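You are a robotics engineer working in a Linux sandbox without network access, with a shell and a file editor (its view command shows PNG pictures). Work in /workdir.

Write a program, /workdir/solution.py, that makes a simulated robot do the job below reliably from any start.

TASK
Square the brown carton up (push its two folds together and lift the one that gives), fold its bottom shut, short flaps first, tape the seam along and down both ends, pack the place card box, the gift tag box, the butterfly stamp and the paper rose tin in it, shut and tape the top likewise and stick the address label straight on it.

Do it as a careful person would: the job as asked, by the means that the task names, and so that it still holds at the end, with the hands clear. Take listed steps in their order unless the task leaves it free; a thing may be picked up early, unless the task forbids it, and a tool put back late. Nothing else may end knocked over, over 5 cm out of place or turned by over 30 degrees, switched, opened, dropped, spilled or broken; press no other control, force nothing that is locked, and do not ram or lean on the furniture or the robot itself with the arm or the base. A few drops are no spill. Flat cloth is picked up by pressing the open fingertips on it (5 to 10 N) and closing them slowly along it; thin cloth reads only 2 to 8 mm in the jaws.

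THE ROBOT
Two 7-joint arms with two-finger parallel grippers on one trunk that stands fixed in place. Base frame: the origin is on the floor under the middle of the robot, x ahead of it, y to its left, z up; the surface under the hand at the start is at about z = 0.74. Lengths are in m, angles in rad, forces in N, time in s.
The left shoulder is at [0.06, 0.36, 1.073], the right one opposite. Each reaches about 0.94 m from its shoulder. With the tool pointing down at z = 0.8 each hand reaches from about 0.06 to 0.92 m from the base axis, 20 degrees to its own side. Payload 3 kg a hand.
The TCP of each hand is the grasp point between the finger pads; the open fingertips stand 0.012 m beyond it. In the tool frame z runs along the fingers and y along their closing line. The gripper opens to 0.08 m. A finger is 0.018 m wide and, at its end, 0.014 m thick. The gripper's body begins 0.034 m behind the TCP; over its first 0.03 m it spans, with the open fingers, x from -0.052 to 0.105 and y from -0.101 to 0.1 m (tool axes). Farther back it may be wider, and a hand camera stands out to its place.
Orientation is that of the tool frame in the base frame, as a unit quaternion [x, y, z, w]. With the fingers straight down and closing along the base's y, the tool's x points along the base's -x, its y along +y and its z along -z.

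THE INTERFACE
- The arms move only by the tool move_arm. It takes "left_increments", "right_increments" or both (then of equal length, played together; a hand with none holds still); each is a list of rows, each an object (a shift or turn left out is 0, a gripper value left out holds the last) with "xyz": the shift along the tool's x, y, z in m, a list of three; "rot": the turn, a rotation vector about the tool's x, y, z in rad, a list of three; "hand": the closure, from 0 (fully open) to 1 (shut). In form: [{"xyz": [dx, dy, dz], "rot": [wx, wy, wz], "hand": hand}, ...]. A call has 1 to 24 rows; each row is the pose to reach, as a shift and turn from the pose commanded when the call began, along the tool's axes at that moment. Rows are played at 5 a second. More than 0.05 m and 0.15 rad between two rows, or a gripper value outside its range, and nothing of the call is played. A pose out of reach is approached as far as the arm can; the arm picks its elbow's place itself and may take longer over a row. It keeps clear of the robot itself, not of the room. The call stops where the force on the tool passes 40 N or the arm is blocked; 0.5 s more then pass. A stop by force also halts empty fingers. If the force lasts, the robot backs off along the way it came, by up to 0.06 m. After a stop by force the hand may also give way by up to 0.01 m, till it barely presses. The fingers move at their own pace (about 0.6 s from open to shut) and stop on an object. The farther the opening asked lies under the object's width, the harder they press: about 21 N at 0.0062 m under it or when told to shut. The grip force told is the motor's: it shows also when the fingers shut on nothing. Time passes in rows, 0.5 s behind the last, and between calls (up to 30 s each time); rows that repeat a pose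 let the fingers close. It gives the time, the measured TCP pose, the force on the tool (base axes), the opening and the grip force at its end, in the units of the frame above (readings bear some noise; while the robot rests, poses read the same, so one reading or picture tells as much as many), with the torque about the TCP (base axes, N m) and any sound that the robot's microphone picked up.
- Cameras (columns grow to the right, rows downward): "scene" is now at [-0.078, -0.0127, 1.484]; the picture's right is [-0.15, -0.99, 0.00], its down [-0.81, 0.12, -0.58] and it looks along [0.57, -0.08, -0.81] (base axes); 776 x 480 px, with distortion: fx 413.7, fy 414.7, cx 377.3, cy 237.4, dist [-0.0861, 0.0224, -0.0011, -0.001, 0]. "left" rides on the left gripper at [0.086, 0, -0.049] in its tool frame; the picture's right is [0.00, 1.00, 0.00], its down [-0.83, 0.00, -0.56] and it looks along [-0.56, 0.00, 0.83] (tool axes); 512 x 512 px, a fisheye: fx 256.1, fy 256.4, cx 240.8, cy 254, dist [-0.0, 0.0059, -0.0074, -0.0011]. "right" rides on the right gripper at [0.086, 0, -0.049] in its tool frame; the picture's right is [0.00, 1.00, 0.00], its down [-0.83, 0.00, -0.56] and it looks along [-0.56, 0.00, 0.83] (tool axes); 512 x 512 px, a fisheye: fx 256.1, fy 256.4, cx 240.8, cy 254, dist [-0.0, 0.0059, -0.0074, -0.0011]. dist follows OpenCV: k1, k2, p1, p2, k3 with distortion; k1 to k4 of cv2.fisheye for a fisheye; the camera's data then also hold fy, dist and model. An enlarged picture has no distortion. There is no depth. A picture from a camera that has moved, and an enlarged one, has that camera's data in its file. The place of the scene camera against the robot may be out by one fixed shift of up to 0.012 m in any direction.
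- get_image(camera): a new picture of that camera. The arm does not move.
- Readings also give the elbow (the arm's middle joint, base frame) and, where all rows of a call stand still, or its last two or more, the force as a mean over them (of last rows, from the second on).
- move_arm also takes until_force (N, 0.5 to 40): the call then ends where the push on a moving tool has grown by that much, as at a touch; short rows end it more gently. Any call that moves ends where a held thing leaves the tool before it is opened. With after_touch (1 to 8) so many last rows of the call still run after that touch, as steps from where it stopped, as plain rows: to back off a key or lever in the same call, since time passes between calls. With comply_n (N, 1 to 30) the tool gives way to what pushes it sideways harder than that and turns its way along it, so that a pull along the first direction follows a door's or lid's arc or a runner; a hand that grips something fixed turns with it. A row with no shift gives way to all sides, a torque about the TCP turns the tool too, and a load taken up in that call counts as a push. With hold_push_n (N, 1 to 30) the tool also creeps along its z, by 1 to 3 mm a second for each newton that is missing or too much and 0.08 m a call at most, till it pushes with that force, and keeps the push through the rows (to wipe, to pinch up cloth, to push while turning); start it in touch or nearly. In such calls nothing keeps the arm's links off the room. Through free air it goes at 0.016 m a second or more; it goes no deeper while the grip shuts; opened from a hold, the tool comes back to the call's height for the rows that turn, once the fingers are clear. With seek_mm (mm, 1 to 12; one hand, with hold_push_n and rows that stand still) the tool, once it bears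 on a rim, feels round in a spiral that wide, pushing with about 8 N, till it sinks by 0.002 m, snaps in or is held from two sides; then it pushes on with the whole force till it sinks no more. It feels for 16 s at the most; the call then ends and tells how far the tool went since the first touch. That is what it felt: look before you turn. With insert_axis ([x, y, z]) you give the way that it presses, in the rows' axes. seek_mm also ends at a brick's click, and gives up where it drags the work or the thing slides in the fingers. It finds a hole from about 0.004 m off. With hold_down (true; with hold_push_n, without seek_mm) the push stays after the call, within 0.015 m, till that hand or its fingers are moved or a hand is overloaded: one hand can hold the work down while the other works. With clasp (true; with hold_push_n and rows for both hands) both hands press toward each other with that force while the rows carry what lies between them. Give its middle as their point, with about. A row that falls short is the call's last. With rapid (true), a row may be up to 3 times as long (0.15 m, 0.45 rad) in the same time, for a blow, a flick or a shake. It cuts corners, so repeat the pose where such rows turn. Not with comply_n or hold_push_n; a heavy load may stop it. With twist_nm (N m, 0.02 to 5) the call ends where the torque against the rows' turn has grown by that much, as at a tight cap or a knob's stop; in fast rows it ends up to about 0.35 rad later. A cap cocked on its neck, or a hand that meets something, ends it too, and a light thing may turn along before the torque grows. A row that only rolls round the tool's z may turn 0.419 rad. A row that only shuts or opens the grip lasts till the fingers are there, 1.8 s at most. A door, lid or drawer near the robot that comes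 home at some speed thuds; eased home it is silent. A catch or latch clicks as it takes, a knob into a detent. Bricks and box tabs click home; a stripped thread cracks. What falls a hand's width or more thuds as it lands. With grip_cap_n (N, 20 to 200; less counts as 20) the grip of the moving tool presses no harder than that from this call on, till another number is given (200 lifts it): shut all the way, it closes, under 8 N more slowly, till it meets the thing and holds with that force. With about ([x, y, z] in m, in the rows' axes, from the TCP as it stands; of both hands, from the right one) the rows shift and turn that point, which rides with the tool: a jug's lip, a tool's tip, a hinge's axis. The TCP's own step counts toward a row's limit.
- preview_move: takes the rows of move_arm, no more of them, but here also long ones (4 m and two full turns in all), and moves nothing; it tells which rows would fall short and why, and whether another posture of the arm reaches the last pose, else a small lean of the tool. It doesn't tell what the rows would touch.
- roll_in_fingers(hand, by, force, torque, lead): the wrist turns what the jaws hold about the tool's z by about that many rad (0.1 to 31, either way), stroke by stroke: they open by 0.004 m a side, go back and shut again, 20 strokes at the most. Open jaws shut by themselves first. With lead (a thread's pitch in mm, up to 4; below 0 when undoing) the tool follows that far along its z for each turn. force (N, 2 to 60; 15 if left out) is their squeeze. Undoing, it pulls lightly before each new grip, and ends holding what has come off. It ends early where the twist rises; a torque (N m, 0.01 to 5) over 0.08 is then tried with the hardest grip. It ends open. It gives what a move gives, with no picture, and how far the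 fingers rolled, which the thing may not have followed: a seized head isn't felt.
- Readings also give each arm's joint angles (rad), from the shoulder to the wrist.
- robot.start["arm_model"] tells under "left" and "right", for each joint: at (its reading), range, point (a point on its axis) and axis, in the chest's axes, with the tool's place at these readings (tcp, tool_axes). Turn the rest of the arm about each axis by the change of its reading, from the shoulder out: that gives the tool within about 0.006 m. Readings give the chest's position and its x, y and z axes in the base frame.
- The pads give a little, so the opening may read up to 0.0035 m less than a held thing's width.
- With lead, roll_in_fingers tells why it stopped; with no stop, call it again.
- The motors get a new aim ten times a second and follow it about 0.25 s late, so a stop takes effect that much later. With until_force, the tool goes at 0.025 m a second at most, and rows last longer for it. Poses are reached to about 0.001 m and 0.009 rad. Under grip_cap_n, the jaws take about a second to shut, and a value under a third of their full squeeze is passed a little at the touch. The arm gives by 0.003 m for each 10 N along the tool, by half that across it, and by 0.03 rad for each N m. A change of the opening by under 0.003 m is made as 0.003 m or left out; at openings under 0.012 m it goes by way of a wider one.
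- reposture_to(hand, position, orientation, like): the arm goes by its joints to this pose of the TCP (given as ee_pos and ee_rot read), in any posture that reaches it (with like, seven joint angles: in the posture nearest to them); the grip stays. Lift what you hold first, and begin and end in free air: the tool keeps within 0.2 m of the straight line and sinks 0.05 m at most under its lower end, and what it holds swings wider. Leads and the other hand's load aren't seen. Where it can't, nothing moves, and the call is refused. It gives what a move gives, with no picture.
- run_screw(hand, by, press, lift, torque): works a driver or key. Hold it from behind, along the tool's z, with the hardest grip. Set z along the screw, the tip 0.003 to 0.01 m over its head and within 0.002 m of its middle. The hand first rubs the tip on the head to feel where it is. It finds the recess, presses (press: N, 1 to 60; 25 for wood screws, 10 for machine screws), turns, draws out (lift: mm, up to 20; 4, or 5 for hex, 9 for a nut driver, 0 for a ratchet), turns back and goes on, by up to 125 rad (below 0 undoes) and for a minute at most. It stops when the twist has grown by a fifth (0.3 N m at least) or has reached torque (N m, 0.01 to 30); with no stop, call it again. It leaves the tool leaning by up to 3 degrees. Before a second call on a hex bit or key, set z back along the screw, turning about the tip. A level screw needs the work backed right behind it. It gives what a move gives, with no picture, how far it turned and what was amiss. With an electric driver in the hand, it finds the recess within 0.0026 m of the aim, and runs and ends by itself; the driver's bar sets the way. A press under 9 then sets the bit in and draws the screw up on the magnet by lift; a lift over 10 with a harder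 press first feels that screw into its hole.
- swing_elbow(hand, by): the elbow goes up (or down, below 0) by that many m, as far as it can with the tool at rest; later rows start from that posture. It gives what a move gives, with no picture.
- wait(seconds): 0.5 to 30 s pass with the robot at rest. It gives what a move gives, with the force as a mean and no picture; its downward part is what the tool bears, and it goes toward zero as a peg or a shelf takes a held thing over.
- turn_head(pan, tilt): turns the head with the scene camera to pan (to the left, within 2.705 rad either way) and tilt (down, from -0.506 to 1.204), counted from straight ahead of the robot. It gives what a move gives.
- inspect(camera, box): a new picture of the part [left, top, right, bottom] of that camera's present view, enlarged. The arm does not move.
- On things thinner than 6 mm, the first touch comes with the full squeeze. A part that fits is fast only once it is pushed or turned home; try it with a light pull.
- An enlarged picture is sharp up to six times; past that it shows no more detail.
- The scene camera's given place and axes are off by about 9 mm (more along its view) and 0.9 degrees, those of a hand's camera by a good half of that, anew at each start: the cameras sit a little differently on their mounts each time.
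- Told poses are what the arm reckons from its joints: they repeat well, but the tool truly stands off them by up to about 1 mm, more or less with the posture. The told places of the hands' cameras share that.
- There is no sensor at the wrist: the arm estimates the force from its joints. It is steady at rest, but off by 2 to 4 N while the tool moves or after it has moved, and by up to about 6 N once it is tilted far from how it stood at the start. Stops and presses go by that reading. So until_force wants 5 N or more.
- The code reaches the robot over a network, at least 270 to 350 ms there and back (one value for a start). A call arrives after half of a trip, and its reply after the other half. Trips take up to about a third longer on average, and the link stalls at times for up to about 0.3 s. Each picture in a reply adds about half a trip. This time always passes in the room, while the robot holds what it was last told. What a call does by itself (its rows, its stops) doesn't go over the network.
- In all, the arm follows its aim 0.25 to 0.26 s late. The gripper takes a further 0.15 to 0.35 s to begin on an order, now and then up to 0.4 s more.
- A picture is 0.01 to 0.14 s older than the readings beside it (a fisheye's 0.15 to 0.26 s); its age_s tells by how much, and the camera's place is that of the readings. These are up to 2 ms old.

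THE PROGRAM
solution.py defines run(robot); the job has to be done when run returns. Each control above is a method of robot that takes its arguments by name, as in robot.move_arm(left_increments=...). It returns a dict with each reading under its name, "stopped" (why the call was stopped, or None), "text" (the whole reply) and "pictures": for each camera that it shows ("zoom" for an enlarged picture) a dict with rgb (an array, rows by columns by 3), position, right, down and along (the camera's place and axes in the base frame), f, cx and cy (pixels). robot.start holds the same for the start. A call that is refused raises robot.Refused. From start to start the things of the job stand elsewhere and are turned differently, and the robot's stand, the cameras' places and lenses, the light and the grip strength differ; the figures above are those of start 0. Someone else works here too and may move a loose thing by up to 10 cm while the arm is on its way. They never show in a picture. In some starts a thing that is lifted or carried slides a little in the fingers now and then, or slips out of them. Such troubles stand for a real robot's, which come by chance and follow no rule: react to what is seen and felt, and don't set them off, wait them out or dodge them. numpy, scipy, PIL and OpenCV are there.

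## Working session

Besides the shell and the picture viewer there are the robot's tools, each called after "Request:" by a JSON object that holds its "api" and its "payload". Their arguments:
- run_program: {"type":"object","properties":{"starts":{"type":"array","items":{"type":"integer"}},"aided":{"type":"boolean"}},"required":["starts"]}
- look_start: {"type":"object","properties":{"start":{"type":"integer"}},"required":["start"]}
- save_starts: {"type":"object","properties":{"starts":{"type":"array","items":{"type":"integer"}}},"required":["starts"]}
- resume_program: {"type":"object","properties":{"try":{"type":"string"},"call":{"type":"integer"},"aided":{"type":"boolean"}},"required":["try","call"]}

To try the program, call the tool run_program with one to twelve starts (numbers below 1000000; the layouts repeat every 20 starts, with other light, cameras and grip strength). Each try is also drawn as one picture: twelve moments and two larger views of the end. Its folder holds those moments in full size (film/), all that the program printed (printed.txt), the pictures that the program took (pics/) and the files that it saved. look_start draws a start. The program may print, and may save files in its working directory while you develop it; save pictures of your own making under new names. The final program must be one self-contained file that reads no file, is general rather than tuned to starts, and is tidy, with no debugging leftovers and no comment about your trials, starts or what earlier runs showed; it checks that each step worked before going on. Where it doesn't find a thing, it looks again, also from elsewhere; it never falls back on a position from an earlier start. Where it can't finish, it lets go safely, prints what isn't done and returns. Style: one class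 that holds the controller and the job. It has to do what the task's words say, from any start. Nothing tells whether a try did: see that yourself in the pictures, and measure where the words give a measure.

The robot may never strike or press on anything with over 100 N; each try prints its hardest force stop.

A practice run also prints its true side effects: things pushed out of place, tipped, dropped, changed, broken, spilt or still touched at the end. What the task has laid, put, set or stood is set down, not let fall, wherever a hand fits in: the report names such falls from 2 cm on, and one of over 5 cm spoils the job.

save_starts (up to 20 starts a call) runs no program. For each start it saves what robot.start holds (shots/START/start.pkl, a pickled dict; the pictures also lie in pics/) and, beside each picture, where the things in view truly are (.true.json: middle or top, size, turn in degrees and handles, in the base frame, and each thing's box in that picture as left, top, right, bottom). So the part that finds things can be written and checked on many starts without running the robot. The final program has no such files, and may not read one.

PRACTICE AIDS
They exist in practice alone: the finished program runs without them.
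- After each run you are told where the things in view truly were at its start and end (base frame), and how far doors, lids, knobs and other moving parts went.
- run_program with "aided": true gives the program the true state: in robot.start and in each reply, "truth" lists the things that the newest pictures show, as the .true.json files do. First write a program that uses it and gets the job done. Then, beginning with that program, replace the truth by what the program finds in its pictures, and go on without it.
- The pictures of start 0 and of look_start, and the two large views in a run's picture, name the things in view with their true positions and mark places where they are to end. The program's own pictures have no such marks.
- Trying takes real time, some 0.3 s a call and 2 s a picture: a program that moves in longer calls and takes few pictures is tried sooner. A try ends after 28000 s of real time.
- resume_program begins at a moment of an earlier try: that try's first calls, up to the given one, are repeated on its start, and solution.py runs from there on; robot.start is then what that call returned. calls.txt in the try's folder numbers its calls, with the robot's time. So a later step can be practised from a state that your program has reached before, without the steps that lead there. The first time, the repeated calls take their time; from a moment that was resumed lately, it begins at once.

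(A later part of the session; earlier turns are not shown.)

Request:
{"api": "run_program", "payload": {"starts": [350,351,352,353,354,355,356,357,358,359]}}

```text
start 350: the program ran to its end; ended at 1314 s after 590 calls; force stops 0; side effects: none; picture: runs/145_start350/film.png
truly, at the start (base frame, m): brown carton middle [0.439, 0.207, 0.742], turned -79.0 degrees; place card box middle [0.638, 0.53, 0.762], turned -140.0 degrees; brown carton inside top [0.395, 0.198, 0.818], turned -79.0 degrees; gift tag box middle [0.568, 0.467, 0.76], turned -140.0 degrees; butterfly stamp middle [0.553, 0.631, 0.759], turned -135.0 degrees; paper rose tin middle [0.481, 0.571, 0.762], turned -140.0 degrees; address label middle [0.406, -0.306, 0.815], turned -82.0 degrees; brown carton back wall middle [0.468, 0.06, 0.751], turned to 178.0 degrees (shut 90.0, open 0.0); brown carton back top flap middle [0.555, 0.078, 0.751], turned to -0.0 degrees (shut 90.0, open 0.0); carton leaflet middle [0.705, 0.156, 0.873], turned -89.0 degrees; brown carton back bottom flap middle [0.381, 0.043, 0.751], turned to 0.0 degrees (shut 90.0, open 0.0); brown carton front top flap middle [0.526, 0.225, 0.742], turned to 0.0 degrees (shut 90.0, open 0.0); brown carton left wall middle [0.432, 0.242, 0.748], turned to 2.0 degrees (shut 90.0, open 0.0); brown carton left top flap middle [0.515, 0.258, 0.748], turned to 0.0 degrees (shut 90.0, open 0.0); brown carton front bottom flap middle [0.352, 0.19, 0.742], turned to 0.0 degrees (shut 90.0, open 0.0); brown carton left bottom flap middle [0.348, 0.225, 0.748], turned to 0.0 degrees (shut 90.0, open 0.0)
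truly, at the end (base frame, m): brown carton middle [0.505, 0.211, 0.792], turned -108.0 degrees; address label middle [0.467, 0.214, 0.845], turned 163.0 degrees; brown carton left top flap middle [0.455, 0.301, 0.839], turned to 90.0 degrees (shut 90.0, open 0.0); brown carton left wall middle [0.464, 0.337, 0.792], turned to 87.5 degrees (shut 90.0, open 0.0); brown carton front top flap middle [0.469, 0.222, 0.843], turned to 90.3 degrees (shut 90.0, open 0.0); brown carton back top flap middle [0.393, 0.239, 0.843], turned to 90.1 degrees (shut 90.0, open 0.0); label feeder middle [0.432, -0.302, 0.777], turned -82.0 degrees; carton leaflet middle [0.705, 0.156, 0.873], turned -89.0 degrees; order board middle [0.562, 0.547, 0.743], turned -140.0 degrees; tea towel middle [0.695, -0.585, 0.756], its own corners [[0.67, -0.513, 0.741], [0.567, -0.609, 0.741], [0.812, -0.639, 0.744], [0.743, -0.47, 0.742]], 28% lying open; brown carton right top flap middle [0.407, 0.161, 0.839], turned to 90.8 degrees (shut 90.0, open 0.0); brown carton back wall middle [0.357, 0.251, 0.792], turned to 92.5 degrees (shut 90.0, open 0.0); red parcel tape gun middle [0.419, -0.136, 0.769], turned -11.0 degrees; brown carton right wall middle [0.397, 0.124, 0.792], turned to 87.5 degrees (shut 90.0, open 0.0)
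truly, parts that move: brown carton back wall turns from 90 (shut) to 0 (open) degrees: 178 at the start, 46.4 to 178 on the way, 92.5 at the end; brown carton back top flap turns from 90 (shut) to 0 (open) degrees: -0 at the start, -87.9 to 90.3 on the way, 90.1 at the end; brown carton back bottom flap turns from 90 (shut) to 0 (open) degrees: 0 at the start, 0 to 90.3 on the way, 90 at the end; brown carton front top flap turns from 90 (shut) to 0 (open) degrees: 0 at the start, -85.7 to 90.3 on the way, 90.3 at the end; brown carton left wall turns from 90 (shut) to 0 (open) degrees: 2 at the start, 2 to 133.6 on the way, 87.5 at the end; brown carton left top flap turns from 90 (shut) to 0 (open) degrees: 0 at the start, 0 to 165.1 on the way, 90 at the end; brown carton front bottom flap turns from 90 (shut) to 0 (open) degrees: 0 at the start, 0 to 90.3 on the way, 90 at the end; brown carton left bottom flap turns from 90 (shut) to 0 (open) degrees: 0 at the start, 0 to 169.5 on the way, 89.7 at the end
Trouble: the gun slipped out of the right hand.
The job is done.

start 351: the program ran to its end; ended at 1208 s after 542 calls; force stops 0; side effects: none; picture: runs/145_start351/film.png
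truly, at the start (base frame, m): brown carton middle [0.634, 0.079, 0.742], turned -90.0 degrees; place card box middle [0.631, 0.295, 0.762], turned 123.0 degrees; brown carton inside top [0.589, 0.079, 0.818], turned -90.0 degrees; gift tag box middle [0.578, 0.372, 0.76], turned 123.0 degrees; butterfly stamp middle [0.742, 0.366, 0.759], turned 128.0 degrees; paper rose tin middle [0.691, 0.445, 0.762], turned 123.0 degrees; address label middle [0.632, -0.492, 0.815], turned -112.0 degrees; brown carton back bottom flap middle [0.544, -0.07, 0.751], turned to 0.0 degrees (shut 90.0, open 0.0); order board middle [0.658, 0.368, 0.743], turned 123.0 degrees; brown carton back wall middle [0.632, -0.071, 0.751], turned to 178.0 degrees (shut 90.0, open 0.0); brown carton front bottom flap middle [0.545, 0.079, 0.742], turned to 0.0 degrees (shut 90.0, open 0.0); brown carton left bottom flap middle [0.549, 0.115, 0.748], turned to 0.0 degrees (shut 90.0, open 0.0); brown carton left wall middle [0.634, 0.114, 0.748], turned to 2.0 degrees (shut 90.0, open 0.0); brown carton back top flap middle [0.721, -0.072, 0.751], turned to 0.0 degrees (shut 90.0, open 0.0); brown carton front top flap middle [0.722, 0.078, 0.742], turned to 0.0 degrees (shut 90.0, open 0.0); brown carton left top flap middle [0.719, 0.113, 0.748], turned to 0.0 degrees (shut 90.0, open 0.0)
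truly, at the end (base frame, m): brown carton middle [0.641, 0.045, 0.792], turned -108.0 degrees; paper rose tin middle [0.553, 0.068, 0.82], turned -61.0 degrees; address label middle [0.604, 0.06, 0.845], turned -17.0 degrees; red parcel tape gun middle [0.631, -0.328, 0.769], turned -8.0 degrees; label feeder middle [0.656, -0.502, 0.777], turned -112.0 degrees; order board middle [0.658, 0.368, 0.743], turned 123.0 degrees; brown carton left top flap middle [0.591, 0.135, 0.839], turned to 90.0 degrees (shut 90.0, open 0.0); brown carton left wall middle [0.601, 0.172, 0.792], turned to 87.6 degrees (shut 90.0, open 0.0); brown carton back top flap middle [0.53, 0.074, 0.843], turned to 90.1 degrees (shut 90.0, open 0.0); brown carton front top flap middle [0.605, 0.056, 0.843], turned to 90.3 degrees (shut 90.0, open 0.0); brown carton back wall middle [0.493, 0.086, 0.793], turned to 92.4 degrees (shut 90.0, open 0.0)
truly, parts that move: brown carton back bottom flap turns from 90 (shut) to 0 (open) degrees: 0 at the start, 0 to 90.3 on the way, 89.9 at the end; brown carton back wall turns from 90 (shut) to 0 (open) degrees: 178 at the start, 45.6 to 178 on the way, 92.4 at the end; brown carton front bottom flap turns from 90 (shut) to 0 (open) degrees: 0 at the start, 0 to 90.3 on the way, 89.9 at the end; brown carton left bottom flap turns from 90 (shut) to 0 (open) degrees: 0 at the start, 0 to 168.2 on the way, 89.7 at the end; brown carton left wall turns from 90 (shut) to 0 (open) degrees: 2 at the start, 2 to 134.4 on the way, 87.6 at the end; brown carton back top flap turns from 90 (shut) to 0 (open) degrees: 0 at the start, -86.4 to 90.3 on the way, 90.1 at the end; brown carton front top flap turns from 90 (shut) to 0 (open) degrees: 0 at the start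, -87.2 to 90.3 on the way, 90.3 at the end; brown carton left top flap turns from 90 (shut) to 0 (open) degrees: 0 at the start, 0 to 165.7 on the way, 90 at the end
The job is done.

start 352: the program ran to its end; ended at 1224 s after 562 calls; force stops 0; side effects: none; picture: runs/145_start352/film.png
truly, at the start (base frame, m): place card box middle [0.551, 0.504, 0.762], turned 99.0 degrees; brown carton inside top [0.443, 0.245, 0.818], turned -83.0 degrees; gift tag box middle [0.534, 0.597, 0.76], turned 99.0 degrees; butterfly stamp middle [0.681, 0.524, 0.759], turned 104.0 degrees; paper rose tin middle [0.667, 0.617, 0.762], turned 99.0 degrees; address label middle [0.476, -0.317, 0.815], turned -105.0 degrees; brown carton back wall middle [0.505, 0.101, 0.751], turned to 178.0 degrees (shut 90.0, open 0.0); brown carton back bottom flap middle [0.416, 0.091, 0.751], turned to 0.0 degrees (shut 90.0, open 0.0); brown carton right bottom flap middle [0.424, 0.056, 0.744], turned to -0.0 degrees (shut 90.0, open 0.0); brown carton back top flap middle [0.593, 0.111, 0.751], turned to 0.0 degrees (shut 90.0, open 0.0); red parcel tape gun middle [0.477, -0.132, 0.769], turned 10.0 degrees; brown carton front bottom flap middle [0.399, 0.24, 0.742], turned to 0.0 degrees (shut 90.0, open 0.0); brown carton left wall middle [0.483, 0.285, 0.748], turned to 2.0 degrees (shut 90.0, open 0.0); brown carton left bottom flap middle [0.399, 0.275, 0.748], turned to 0.0 degrees (shut 90.0, open 0.0); brown carton front top flap middle [0.576, 0.26, 0.742], turned to 0.0 degrees (shut 90.0, open 0.0); carton leaflet middle [0.776, 0.078, 0.873], turned -95.0 degrees
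truly, at the end (base frame, m): brown carton middle [0.597, 0.169, 0.792], turned -109.0 degrees; address label middle [0.557, 0.178, 0.845], turned 161.0 degrees; brown carton left top flap middle [0.548, 0.26, 0.839], turned to 90.0 degrees (shut 90.0, open 0.0); brown carton left wall middle [0.559, 0.297, 0.792], turned to 87.5 degrees (shut 90.0, open 0.0); brown carton front top flap middle [0.56, 0.182, 0.843], turned to 90.3 degrees (shut 90.0, open 0.0); label feeder middle [0.501, -0.323, 0.777], turned -105.0 degrees; brown carton back top flap middle [0.485, 0.201, 0.843], turned to 90.1 degrees (shut 90.0, open 0.0); order board middle [0.605, 0.56, 0.743], turned 99.0 degrees; brown carton back wall middle [0.449, 0.213, 0.792], turned to 92.5 degrees (shut 90.0, open 0.0); brown carton right top flap middle [0.498, 0.122, 0.838], turned to 91.2 degrees (shut 90.0, open 0.0); tea towel middle [0.745, -0.586, 0.756], its own corners [[0.72, -0.513, 0.741], [0.617, -0.609, 0.741], [0.862, -0.639, 0.744], [0.793, -0.471, 0.742]], 28% lying open; brown carton right wall middle [0.487, 0.085, 0.792], turned to 87.5 degrees (shut 90.0, open 0.0); carton leaflet middle [0.776, 0.078, 0.873], turned -95.0 degrees; red parcel tape gun middle [0.464, -0.112, 0.769], turned 9.0 degrees
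truly, parts that move: brown carton back wall turns from 90 (shut) to 0 (open) degrees: 178 at the start, 45.1 to 178 on the way, 92.5 at the end; brown carton back bottom flap turns from 90 (shut) to 0 (open) degrees: 0 at the start, 0 to 90.3 on the way, 90 at the end; brown carton right bottom flap turns from 90 (shut) to 0 (open) degrees: -0 at the start, -0 to 171.2 on the way, 89.7 at the end; brown carton back top flap turns from 90 (shut) to 0 (open) degrees: 0 at the start, -86.8 to 90.4 on the way, 90.1 at the end; brown carton front bottom flap turns from 90 (shut) to 0 (open) degrees: 0 at the start, 0 to 90.3 on the way, 90 at the end; brown carton left wall turns from 90 (shut) to 0 (open) degrees: 2 at the start, 2 to 134.9 on the way, 87.5 at the end; brown carton left bottom flap turns from 90 (shut) to 0 (open) degrees: 0 at the start, 0 to 167.6 on the way, 89.7 at the end; brown carton front top flap turns from 90 (shut) to 0 (open) degrees: 0 at the start, -86.9 to 90.3 on the way, 90.3 at the end
The job is done.

start 353: the program ran to its end; ended at 1396 s after 618 calls; force stops 0; side effects: none; picture: runs/145_start353/film.png
truly, at the start (base frame, m): brown carton middle [0.416, 0.106, 0.742], turned -80.0 degrees; place card box middle [0.405, 0.375, 0.762], turned 122.0 degrees; brown carton inside top [0.372, 0.098, 0.818], turned -80.0 degrees; gift tag box middle [0.353, 0.454, 0.76], turned 122.0 degrees; butterfly stamp middle [0.518, 0.445, 0.759], turned 127.0 degrees; paper rose tin middle [0.468, 0.525, 0.762], turned 122.0 degrees; address label middle [0.459, -0.399, 0.815], turned -115.0 degrees; order board middle [0.433, 0.448, 0.743], turned 122.0 degrees; carton leaflet middle [0.748, 0.004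, 0.873], turned -98.0 degrees; brown carton back top flap middle [0.531, -0.026, 0.751], turned to 0.0 degrees (shut 90.0, open 0.0); brown carton back wall middle [0.443, -0.042, 0.751], turned to 178.0 degrees (shut 90.0, open 0.0); red parcel tape gun middle [0.443, -0.21, 0.769], turned -6.0 degrees; brown carton front top flap middle [0.504, 0.122, 0.742], turned to 0.0 degrees (shut 90.0, open 0.0); brown carton left top flap middle [0.493, 0.156, 0.748], turned to 0.0 degrees (shut 90.0, open 0.0); brown carton back bottom flap middle [0.356, -0.058, 0.751], turned to 0.0 degrees (shut 90.0, open 0.0); brown carton left wall middle [0.41, 0.14, 0.748], turned to 2.0 degrees (shut 90.0, open 0.0)
truly, at the end (base frame, m): brown carton middle [0.559, 0.095, 0.792], turned -107.0 degrees; paper rose tin middle [0.468, 0.119, 0.82], turned -62.0 degrees; address label middle [0.516, 0.105, 0.845], turned -17.0 degrees; label feeder middle [0.483, -0.41, 0.777], turned -115.0 degrees; brown carton left top flap middle [0.508, 0.185, 0.839], turned to 89.9 degrees (shut 90.0, open 0.0); brown carton left wall middle [0.518, 0.222, 0.792], turned to 87.6 degrees (shut 90.0, open 0.0); order board middle [0.433, 0.448, 0.743], turned 122.0 degrees; red parcel tape gun middle [0.44, -0.22, 0.769], turned -12.0 degrees; brown carton front top flap middle [0.523, 0.106, 0.843], turned to 90.2 degrees (shut 90.0, open 0.0); brown carton back top flap middle [0.447, 0.123, 0.843], turned to 90.1 degrees (shut 90.0, open 0.0); brown carton back wall middle [0.411, 0.135, 0.793], turned to 92.4 degrees (shut 90.0, open 0.0); tea towel middle [0.695, -0.686, 0.756], its own corners [[0.67, -0.613, 0.741], [0.567, -0.709, 0.741], [0.812, -0.739, 0.744], [0.743, -0.571, 0.742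]], 28% lying open
truly, parts that move: brown carton back top flap turns from 90 (shut) to 0 (open) degrees: 0 at the start, -85.6 to 90.3 on the way, 90.1 at the end; brown carton back wall turns from 90 (shut) to 0 (open) degrees: 178 at the start, 45.3 to 178 on the way, 92.4 at the end; brown carton front top flap turns from 90 (shut) to 0 (open) degrees: 0 at the start, -86.8 to 90.3 on the way, 90.2 at the end; brown carton left top flap turns from 90 (shut) to 0 (open) degrees: 0 at the start, 0 to 165.5 on the way, 89.9 at the end; brown carton back bottom flap turns from 90 (shut) to 0 (open) degrees: 0 at the start, 0 to 90.3 on the way, 89.9 at the end; brown carton left wall turns from 90 (shut) to 0 (open) degrees: 2 at the start, 2 to 134.7 on the way, 87.6 at the end; brown carton right bottom flap turns from 90 (shut) to 0 (open) degrees: -0 at the start, -0 to 167.2 on the way, 89.7 at the end; brown carton right top flap turns from 90 (shut) to 0 (open) degrees: -0 at the start, -0 to 171.9 on the way, 91.4 at the end
The job is done.

start 354: the program ran to its end; ended at 1219 s after 559 calls; force stops 0; side effects: none; picture: runs/145_start354/film.png
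truly, at the start (base frame, m): brown carton middle [0.415, 0.064, 0.742], turned -66.0 degrees; place card box middle [0.416, 0.33, 0.762], turned 81.0 degrees; brown carton inside top [0.374, 0.046, 0.818], turned -66.0 degrees; gift tag box middle [0.427, 0.423, 0.76], turned 81.0 degrees; butterfly stamp middle [0.546, 0.309, 0.759], turned 86.0 degrees; paper rose tin middle [0.561, 0.402, 0.762], turned 81.0 degrees; address label middle [0.499, -0.448, 0.815], turned -82.0 degrees; brown carton back wall middle [0.475, -0.074, 0.751], turned to 178.0 degrees (shut 90.0, open 0.0); brown carton back bottom flap middle [0.393, -0.109, 0.751], turned to 0.0 degrees (shut 90.0, open 0.0); brown carton back top flap middle [0.556, -0.038, 0.751], turned to 0.0 degrees (shut 90.0, open 0.0); red parcel tape gun middle [0.486, -0.28, 0.769], turned 6.0 degrees; brown carton front bottom flap middle [0.333, 0.028, 0.742], turned to 0.0 degrees (shut 90.0, open 0.0); brown carton front top flap middle [0.496, 0.099, 0.742], turned to 0.0 degrees (shut 90.0, open 0.0); brown carton left wall middle [0.401, 0.096, 0.748], turned to 2.0 degrees (shut 90.0, open 0.0); order board middle [0.484, 0.366, 0.743], turned 81.0 degrees; brown carton left bottom flap middle [0.323, 0.062, 0.748], turned to 0.0 degrees (shut 90.0, open 0.0)
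truly, at the end (base frame, m): brown carton middle [0.579, 0.055, 0.792], turned -108.0 degrees; paper rose tin middle [0.488, 0.078, 0.819], turned -102.0 degrees; address label middle [0.54, 0.069, 0.845], turned -18.0 degrees; label feeder middle [0.524, -0.444, 0.777], turned -82.0 degrees; red parcel tape gun middle [0.485, -0.26, 0.769], turned 8.0 degrees; order board middle [0.484, 0.366, 0.743], turned 81.0 degrees; brown carton left top flap middle [0.529, 0.145, 0.839], turned to 90.0 degrees (shut 90.0, open 0.0); brown carton left wall middle [0.539, 0.182, 0.792], turned to 87.5 degrees (shut 90.0, open 0.0); brown carton front top flap middle [0.542, 0.067, 0.843], turned to 90.3 degrees (shut 90.0, open 0.0); brown carton back top flap middle [0.467, 0.085, 0.843], turned to 90.2 degrees (shut 90.0, open 0.0)
truly, parts that move: brown carton back wall turns from 90 (shut) to 0 (open) degrees: 178 at the start, 46.3 to 178 on the way, 92.5 at the end; brown carton back bottom flap turns from 90 (shut) to 0 (open) degrees: 0 at the start, 0 to 90.3 on the way, 90 at the end; brown carton back top flap turns from 90 (shut) to 0 (open) degrees: 0 at the start, -87.1 to 90.3 on the way, 90.2 at the end; brown carton front bottom flap turns from 90 (shut) to 0 (open) degrees: 0 at the start, 0 to 90.4 on the way, 90 at the end; brown carton front top flap turns from 90 (shut) to 0 (open) degrees: 0 at the start, -85.6 to 90.3 on the way, 90.3 at the end; brown carton left wall turns from 90 (shut) to 0 (open) degrees: 2 at the start, 2 to 133.7 on the way, 87.5 at the end; brown carton left bottom flap turns from 90 (shut) to 0 (open) degrees: 0 at the start, 0 to 172 on the way, 89.7 at the end; brown carton left top flap turns from 90 (shut) to 0 (open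) degrees: 0 at the start, 0 to 164.9 on the way, 90 at the end
The job is done.

start 355: the program ran to its end; ended at 1224 s after 551 calls; force stops 0; side effects: none; picture: runs/145_start355/film.png
truly, at the start (base frame, m): brown carton middle [0.49, 0.012, 0.742], turned -77.0 degrees; place card box middle [0.546, 0.298, 0.762], turned 94.0 degrees; brown carton inside top [0.447, 0.001, 0.818], turned -77.0 degrees; gift tag box middle [0.537, 0.391, 0.76], turned 94.0 degrees; butterfly stamp middle [0.677, 0.306, 0.759], turned 99.0 degrees; paper rose tin middle [0.672, 0.4, 0.762], turned 94.0 degrees; address label middle [0.538, -0.516, 0.815], turned -81.0 degrees; brown carton back wall middle [0.525, -0.134, 0.751], turned to 178.0 degrees (shut 90.0, open 0.0); brown carton back bottom flap middle [0.438, -0.155, 0.751], turned to 0.0 degrees (shut 90.0, open 0.0); brown carton back top flap middle [0.611, -0.114, 0.751], turned to -0.0 degrees (shut 90.0, open 0.0); red parcel tape gun middle [0.56, -0.345, 0.769], turned -3.0 degrees; order board middle [0.605, 0.348, 0.743], turned 94.0 degrees; carton leaflet middle [0.76, -0.045, 0.873], turned -87.0 degrees; brown carton front bottom flap middle [0.404, -0.009, 0.742], turned to 0.0 degrees (shut 90.0, open 0.0); brown carton front top flap middle [0.577, 0.032, 0.742], turned to 0.0 degrees (shut 90.0, open 0.0); brown carton left wall middle [0.482, 0.046, 0.748], turned to 2.0 degrees (shut 90.0, open 0.0)
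truly, at the end (base frame, m): brown carton middle [0.559, 0.04, 0.792], turned -110.0 degrees; paper rose tin middle [0.472, 0.066, 0.82], turned -91.0 degrees; address label middle [0.526, 0.054, 0.845], turned -23.0 degrees; red parcel tape gun middle [0.561, -0.333, 0.769], turned -1.0 degrees; label feeder middle [0.564, -0.512, 0.777], turned -81.0 degrees; order board middle [0.605, 0.348, 0.743], turned 94.0 degrees; brown carton left top flap middle [0.512, 0.131, 0.839], turned to 90.3 degrees (shut 90.0, open 0.0); brown carton left wall middle [0.523, 0.168, 0.792], turned to 87.5 degrees (shut 90.0, open 0.0); brown carton front top flap middle [0.523, 0.052, 0.843], turned to 90.3 degrees (shut 90.0, open 0.0); brown carton back top flap middle [0.448, 0.072, 0.843], turned to 90.1 degrees (shut 90.0, open 0.0)
truly, parts that move: brown carton back wall turns from 90 (shut) to 0 (open) degrees: 178 at the start, 45.4 to 178 on the way, 92.5 at the end; brown carton back bottom flap turns from 90 (shut) to 0 (open) degrees: 0 at the start, 0 to 90.3 on the way, 89.9 at the end; brown carton back top flap turns from 90 (shut) to 0 (open) degrees: -0 at the start, -85.1 to 90.3 on the way, 90.1 at the end; brown carton front bottom flap turns from 90 (shut) to 0 (open) degrees: 0 at the start, 0 to 90.3 on the way, 89.9 at the end; brown carton front top flap turns from 90 (shut) to 0 (open) degrees: 0 at the start, -86.7 to 90.3 on the way, 90.3 at the end; brown carton left wall turns from 90 (shut) to 0 (open) degrees: 2 at the start, 2 to 134.6 on the way, 87.5 at the end; brown carton left top flap turns from 90 (shut) to 0 (open) degrees: 0 at the start, 0 to 168.9 on the way, 90.3 at the end; brown carton right wall turns from 90 (shut) to 0 (open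) degrees: 2 at the start, 2 to 90.2 on the way, 87.5 at the end
The job is done.

start 356: the program ran to its end; ended at 1257 s after 556 calls; force stops 1, the hardest at 40 N; side effects: oc gun on the floor; picture: runs/145_start356/film.png
truly, at the start (base frame, m): brown carton middle [0.51, 0.17, 0.742], turned -90.0 degrees; place card box middle [0.686, 0.567, 0.762], turned -45.0 degrees; brown carton inside top [0.465, 0.17, 0.818], turned -90.0 degrees; gift tag box middle [0.755, 0.503, 0.76], turned -45.0 degrees; butterfly stamp middle [0.593, 0.473, 0.759], turned -40.0 degrees; paper rose tin middle [0.66, 0.407, 0.762], turned -45.0 degrees; address label middle [0.544, -0.335, 0.815], turned -90.0 degrees; brown carton back top flap middle [0.599, 0.02, 0.751], turned to 0.0 degrees (shut 90.0, open 0.0); carton leaflet middle [0.83, 0.08, 0.873], turned -90.0 degrees; red parcel tape gun middle [0.53, -0.19, 0.769], turned 0.0 degrees; brown carton back wall middle [0.51, 0.02, 0.751], turned to 178.0 degrees (shut 90.0, open 0.0); brown carton front top flap middle [0.599, 0.17, 0.742], turned to 0.0 degrees (shut 90.0, open 0.0); brown carton back bottom flap middle [0.421, 0.02, 0.751], turned to 0.0 degrees (shut 90.0, open 0.0); brown carton left top flap middle [0.595, 0.205, 0.748], turned to 0.0 degrees (shut 90.0, open 0.0); brown carton left bottom flap middle [0.425, 0.205, 0.748], turned to 0.0 degrees (shut 90.0, open 0.0); brown carton left wall middle [0.51, 0.205, 0.748], turned to 2.0 degrees (shut 90.0, open 0.0)
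truly, at the end (base frame, m): brown carton middle [0.439, 0.242, 0.792], turned 75.0 degrees; paper rose tin middle [0.531, 0.222, 0.819], turned -90.0 degrees; address label middle [0.544, -0.335, 0.815], turned -90.0 degrees; brown carton right top flap middle [0.534, 0.296, 0.839], turned to 90.2 degrees (shut 90.0, open 0.0); brown carton back top flap middle [0.559, 0.216, 0.866], turned to 53.2 degrees (shut 90.0, open 0.0); brown carton right wall middle [0.543, 0.333, 0.792], turned to 87.6 degrees (shut 90.0, open 0.0); brown carton front top flap middle [0.468, 0.234, 0.866], turned to 53.3 degrees (shut 90.0, open 0.0); label feeder middle [0.57, -0.335, 0.777], turned -90.0 degrees; brown carton back wall middle [0.588, 0.208, 0.792], turned to 92.4 degrees (shut 90.0, open 0.0); order board middle [0.676, 0.49, 0.743], turned -45.0 degrees; brown carton left top flap middle [0.493, 0.154, 0.838], turned to 91.0 degrees (shut 90.0, open 0.0); brown carton front bottom flap middle [0.475, 0.232, 0.742], turned to 90.0 degrees (shut 90.0, open 0.0); brown carton left wall middle [0.485, 0.117, 0.792], turned to 87.6 degrees (shut 90.0, open 0.0); tea towel middle [0.795, -0.636, 0.756], its own corners [[0.77, -0.563, 0.741], [0.667, -0.659, 0.741], [0.912, -0.689, 0.744], [0.843, -0.521, 0.742]], 28% lying open
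truly, parts that move: brown carton back top flap turns from 90 (shut) to 0 (open) degrees: 0 at the start, -87.4 to 90.3 on the way, 53.2 at the end; brown carton back wall turns from 90 (shut) to 0 (open) degrees: 178 at the start, 45.9 to 178 on the way, 92.4 at the end; brown carton front top flap turns from 90 (shut) to 0 (open) degrees: 0 at the start, -86.3 to 90.3 on the way, 53.3 at the end; brown carton back bottom flap turns from 90 (shut) to 0 (open) degrees: 0 at the start, 0 to 90.3 on the way, 90 at the end; brown carton left top flap turns from 90 (shut) to 0 (open) degrees: 0 at the start, 0 to 170.6 on the way, 91 at the end; brown carton left bottom flap turns from 90 (shut) to 0 (open) degrees: 0 at the start, 0 to 166.1 on the way, 89.7 at the end; brown carton left wall turns from 90 (shut) to 0 (open) degrees: 2 at the start, 2 to 134.1 on the way, 87.6 at the end; brown carton front bottom flap turns from 90 (shut) to 0 (open) degrees: 0 at the start, 0 to 90.3 on the way, 90 at the end
Trouble: the gun slipped out of the right hand.
Trouble: the gift tag box slipped out of the left hand.
Trouble: the gun slipped out of the right hand.
Trouble: stopped in row 5 (right hand): the force on the tool passed its limit at 40 N (the readings are from after the stop); the commanded pose is now the measured one.
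Trouble: the gun is not to be seen.
Not done: tape the top, stick the label on.

start 357: the program ran to its end; ended at 1176 s after 546 calls; force stops 0; side effects: none; picture: runs/145_start357/film.png
truly, at the start (base frame, m): place card box middle [0.623, 0.389, 0.762], turned -81.0 degrees; brown carton inside top [0.486, 0.095, 0.818], turned -105.0 degrees; gift tag box middle [0.641, 0.297, 0.76], turned -81.0 degrees; butterfly stamp middle [0.493, 0.368, 0.759], turned -76.0 degrees; paper rose tin middle [0.508, 0.275, 0.762], turned -81.0 degrees; address label middle [0.572, -0.517, 0.815], turned -75.0 degrees; brown carton back wall middle [0.49, -0.062, 0.751], turned to 178.0 degrees (shut 90.0, open 0.0); brown carton back bottom flap middle [0.404, -0.039, 0.751], turned to 0.0 degrees (shut 90.0, open 0.0); brown carton back top flap middle [0.576, -0.085, 0.751], turned to 0.0 degrees (shut 90.0, open 0.0); order board middle [0.57, 0.333, 0.743], turned -81.0 degrees; brown carton front bottom flap middle [0.443, 0.106, 0.742], turned to 0.0 degrees (shut 90.0, open 0.0); brown carton left wall middle [0.538, 0.117, 0.748], turned to 2.0 degrees (shut 90.0, open 0.0); brown carton front top flap middle [0.614, 0.06, 0.742], turned to 0.0 degrees (shut 90.0, open 0.0); brown carton left bottom flap middle [0.456, 0.139, 0.748], turned to 0.0 degrees (shut 90.0, open 0.0); brown carton left top flap middle [0.62, 0.095, 0.748], turned to 0.0 degrees (shut 90.0, open 0.0); red parcel tape gun middle [0.526, -0.306, 0.769], turned 2.0 degrees
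truly, at the end (base frame, m): brown carton middle [0.579, 0.041, 0.792], turned -107.0 degrees; paper rose tin middle [0.49, 0.063, 0.819], turned 172.0 degrees; address label middle [0.542, 0.05, 0.845], turned -16.0 degrees; label feeder middle [0.597, -0.511, 0.777], turned -75.0 degrees; red parcel tape gun middle [0.525, -0.304, 0.769], turned 2.0 degrees; order board middle [0.57, 0.333, 0.743], turned -81.0 degrees; brown carton left top flap middle [0.527, 0.13, 0.839], turned to 90.0 degrees (shut 90.0, open 0.0); brown carton left wall middle [0.537, 0.167, 0.792], turned to 87.6 degrees (shut 90.0, open 0.0); brown carton front top flap middle [0.542, 0.052, 0.843], turned to 90.3 degrees (shut 90.0, open 0.0); brown carton back top flap middle [0.467, 0.068, 0.843], turned to 90.1 degrees (shut 90.0, open 0.0)
truly, parts that move: brown carton back wall turns from 90 (shut) to 0 (open) degrees: 178 at the start, 45.3 to 178 on the way, 92.4 at the end; brown carton back bottom flap turns from 90 (shut) to 0 (open) degrees: 0 at the start, 0 to 90.3 on the way, 90 at the end; brown carton back top flap turns from 90 (shut) to 0 (open) degrees: 0 at the start, -85.4 to 90.3 on the way, 90.1 at the end; brown carton front bottom flap turns from 90 (shut) to 0 (open) degrees: 0 at the start, 0 to 90.3 on the way, 90 at the end; brown carton left wall turns from 90 (shut) to 0 (open) degrees: 2 at the start, 2 to 134.7 on the way, 87.6 at the end; brown carton front top flap turns from 90 (shut) to 0 (open) degrees: 0 at the start, -86.4 to 90.3 on the way, 90.3 at the end; brown carton left bottom flap turns from 90 (shut) to 0 (open) degrees: 0 at the start, 0 to 167.7 on the way, 89.7 at the end; brown carton left top flap turns from 90 (shut) to 0 (open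) degrees: 0 at the start, 0 to 164.6 on the way, 90 at the end
Trouble: the butterfly stamp slipped out of the left hand.
The job is done.

start 358: the program ran to its end; ended at 987 s after 434 calls; force stops 0; side effects: oc cards was dropped, not set down; place card box was let fall 9 cm into its place; picture: runs/145_start358/film.png
truly, at the start (base frame, m): brown carton middle [0.452, 0.01, 0.742], turned -79.0 degrees; place card box middle [0.463, 0.24, 0.762], turned 148.0 degrees; brown carton inside top [0.408, 0.001, 0.818], turned -79.0 degrees; gift tag box middle [0.381, 0.287, 0.76], turned 148.0 degrees; butterfly stamp middle [0.533, 0.352, 0.759], turned 153.0 degrees; paper rose tin middle [0.453, 0.402, 0.762], turned 148.0 degrees; address label middle [0.501, -0.527, 0.815], turned -70.0 degrees; brown carton back wall middle [0.48, -0.137, 0.751], turned to 178.0 degrees (shut 90.0, open 0.0); brown carton back top flap middle [0.567, -0.12, 0.751], turned to 0.0 degrees (shut 90.0, open 0.0); brown carton left wall middle [0.445, 0.044, 0.748], turned to 2.0 degrees (shut 90.0, open 0.0); brown carton back bottom flap middle [0.393, -0.154, 0.751], turned to 0.0 degrees (shut 90.0, open 0.0); brown carton front top flap middle [0.539, 0.027, 0.742], turned to 0.0 degrees (shut 90.0, open 0.0); brown carton left top flap middle [0.528, 0.06, 0.748], turned to 0.0 degrees (shut 90.0, open 0.0); brown carton front bottom flap middle [0.364, -0.007, 0.742], turned to 0.0 degrees (shut 90.0, open 0.0); brown carton left bottom flap middle [0.362, 0.028, 0.748], turned to 0.0 degrees (shut 90.0, open 0.0); red parcel tape gun middle [0.487, -0.323, 0.769], turned 6.0 degrees
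truly, at the end (base frame, m): brown carton middle [0.347, 0.025, 0.792], turned 75.0 degrees; place card box middle [0.461, 0.231, 0.796], turned 143.0 degrees; brown carton inside top [0.422, 0.006, 0.748], turned 75.0 degrees; gift tag box middle [0.381, 0.287, 0.76], turned 148.0 degrees; butterfly stamp middle [0.533, 0.352, 0.759], turned 153.0 degrees; paper rose tin middle [0.453, 0.402, 0.762], turned 148.0 degrees; address label middle [0.501, -0.527, 0.815], turned -70.0 degrees; red parcel tape gun middle [0.612, -0.324, 0.769], turned 18.0 degrees; label feeder middle [0.526, -0.518, 0.777], turned -70.0 degrees; order board middle [0.456, 0.318, 0.743], turned 148.0 degrees; brown carton right top flap middle [0.451, 0.116, 0.877], turned to 1.5 degrees (shut 90.0, open 0.0); brown carton left top flap middle [0.394, -0.099, 0.877], turned to 1.4 degrees (shut 90.0, open 0.0); brown carton right wall middle [0.451, 0.117, 0.792], turned to 87.6 degrees (shut 90.0, open 0.0); brown carton back top flap middle [0.523, -0.015, 0.871], turned to -43.0 degrees (shut 90.0, open 0.0)
truly, parts that move: brown carton back wall turns from 90 (shut) to 0 (open) degrees: 178 at the start, 45.8 to 178 on the way, 92.4 at the end; brown carton back top flap turns from 90 (shut) to 0 (open) degrees: 0 at the start, -86.6 to 0.7 on the way, -43 at the end; brown carton left wall turns from 90 (shut) to 0 (open) degrees: 2 at the start, 2 to 134.2 on the way, 87.6 at the end; brown carton back bottom flap turns from 90 (shut) to 0 (open) degrees: 0 at the start, 0 to 90.3 on the way, 90.1 at the end; brown carton front top flap turns from 90 (shut) to 0 (open) degrees: 0 at the start, -87.4 to 1.5 on the way, -43.5 at the end; brown carton left top flap turns from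 90 (shut) to 0 (open) degrees: 0 at the start, 0 to 4.4 on the way, 1.4 at the end; brown carton front bottom flap turns from 90 (shut) to 0 (open) degrees: 0 at the start, 0 to 90.3 on the way, 90.2 at the end; brown carton left bottom flap turns from 90 (shut) to 0 (open) degrees: 0 at the start, 0 to 167.4 on the way, 89.9 at the end
Trouble: the gun slipped out of the right hand.
Trouble: the place card box slipped out of the left hand.
Trouble: the place card box could not be gripped.
Trouble: the place card box could not be gripped.
Not done: pack the place card box, pack the gift tag box, pack the butterfly stamp, pack the paper rose tin, fold the top shut, tape the top, stick the label on.

start 359: the program ran to its end; ended at 1298 s after 581 calls; force stops 0; side effects: none; picture: runs/145_start359/film.png
truly, at the start (base frame, m): brown carton middle [0.356, 0.149, 0.742], turned -85.0 degrees; place card box middle [0.442, 0.388, 0.762], turned 100.0 degrees; brown carton inside top [0.312, 0.146, 0.818], turned -85.0 degrees; gift tag box middle [0.423, 0.48, 0.76], turned 100.0 degrees; butterfly stamp middle [0.572, 0.41, 0.759], turned 105.0 degrees; paper rose tin middle [0.556, 0.502, 0.762], turned 100.0 degrees; address label middle [0.468, -0.418, 0.815], turned -94.0 degrees; carton leaflet middle [0.722, 0.074, 0.873], turned -83.0 degrees; brown carton back top flap middle [0.457, 0.008, 0.751], turned to 0.0 degrees (shut 90.0, open 0.0); order board middle [0.495, 0.444, 0.743], turned 100.0 degrees; brown carton back wall middle [0.369, 0.0, 0.751], turned to 178.0 degrees (shut 90.0, open 0.0); brown carton front top flap middle [0.445, 0.157, 0.742], turned to 0.0 degrees (shut 90.0, open 0.0); brown carton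 left top flap middle [0.438, 0.192, 0.748], turned to 0.0 degrees (shut 90.0, open 0.0); red parcel tape gun middle [0.402, -0.231, 0.769], turned 0.0 degrees; brown carton left wall middle [0.353, 0.184, 0.748], turned to 2.0 degrees (shut 90.0, open 0.0); brown carton back bottom flap middle [0.28, -0.008, 0.751], turned to 0.0 degrees (shut 90.0, open 0.0)
truly, at the end (base frame, m): brown carton middle [0.492, 0.126, 0.792], turned -106.0 degrees; paper rose tin middle [0.402, 0.146, 0.819], turned -82.0 degrees; address label middle [0.452, 0.138, 0.845], turned -16.0 degrees; label feeder middle [0.494, -0.42, 0.777], turned -94.0 degrees; brown carton left top flap middle [0.439, 0.216, 0.839], turned to 90.0 degrees (shut 90.0, open 0.0); order board middle [0.495, 0.444, 0.743], turned 100.0 degrees; brown carton left wall middle [0.449, 0.253, 0.792], turned to 88.4 degrees (shut 90.0, open 0.0); brown carton front top flap middle [0.455, 0.137, 0.843], turned to 90.3 degrees (shut 90.0, open 0.0); red parcel tape gun middle [0.402, -0.229, 0.769], turned 0.0 degrees; brown carton back top flap middle [0.38, 0.155, 0.843], turned to 90.1 degrees (shut 90.0, open 0.0); carton leaflet middle [0.722, 0.074, 0.873], turned -83.0 degrees; tea towel middle [0.695, -0.686, 0.756], its own corners [[0.67, -0.613, 0.741], [0.567, -0.709, 0.741], [0.812, -0.739, 0.744], [0.743, -0.571, 0.742]], 28% lying open
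truly, parts that move: brown carton back top flap turns from 90 (shut) to 0 (open) degrees: 0 at the start, -86.9 to 90.4 on the way, 90.1 at the end; brown carton back wall turns from 90 (shut) to 0 (open) degrees: 178 at the start, 45.7 to 178 on the way, 91.6 at the end; brown carton front top flap turns from 90 (shut) to 0 (open) degrees: 0 at the start, -86.5 to 90.4 on the way, 90.3 at the end; brown carton left top flap turns from 90 (shut) to 0 (open) degrees: 0 at the start, 0 to 160.2 on the way, 90 at the end; brown carton left wall turns from 90 (shut) to 0 (open) degrees: 2 at the start, 2 to 134.3 on the way, 88.4 at the end; brown carton back bottom flap turns from 90 (shut) to 0 (open) degrees: 0 at the start, 0 to 90.3 on the way, 90 at the end; brown carton right wall turns from 90 (shut) to 0 (open) degrees: 2 at the start, 2 to 134.3 on the way, 88.4 at the end; brown carton right top flap turns from 90 (shut) to 0 (open) degrees: -0 at the start, -0 to 170.8 on the way, 91 at the end
The job is done.
```

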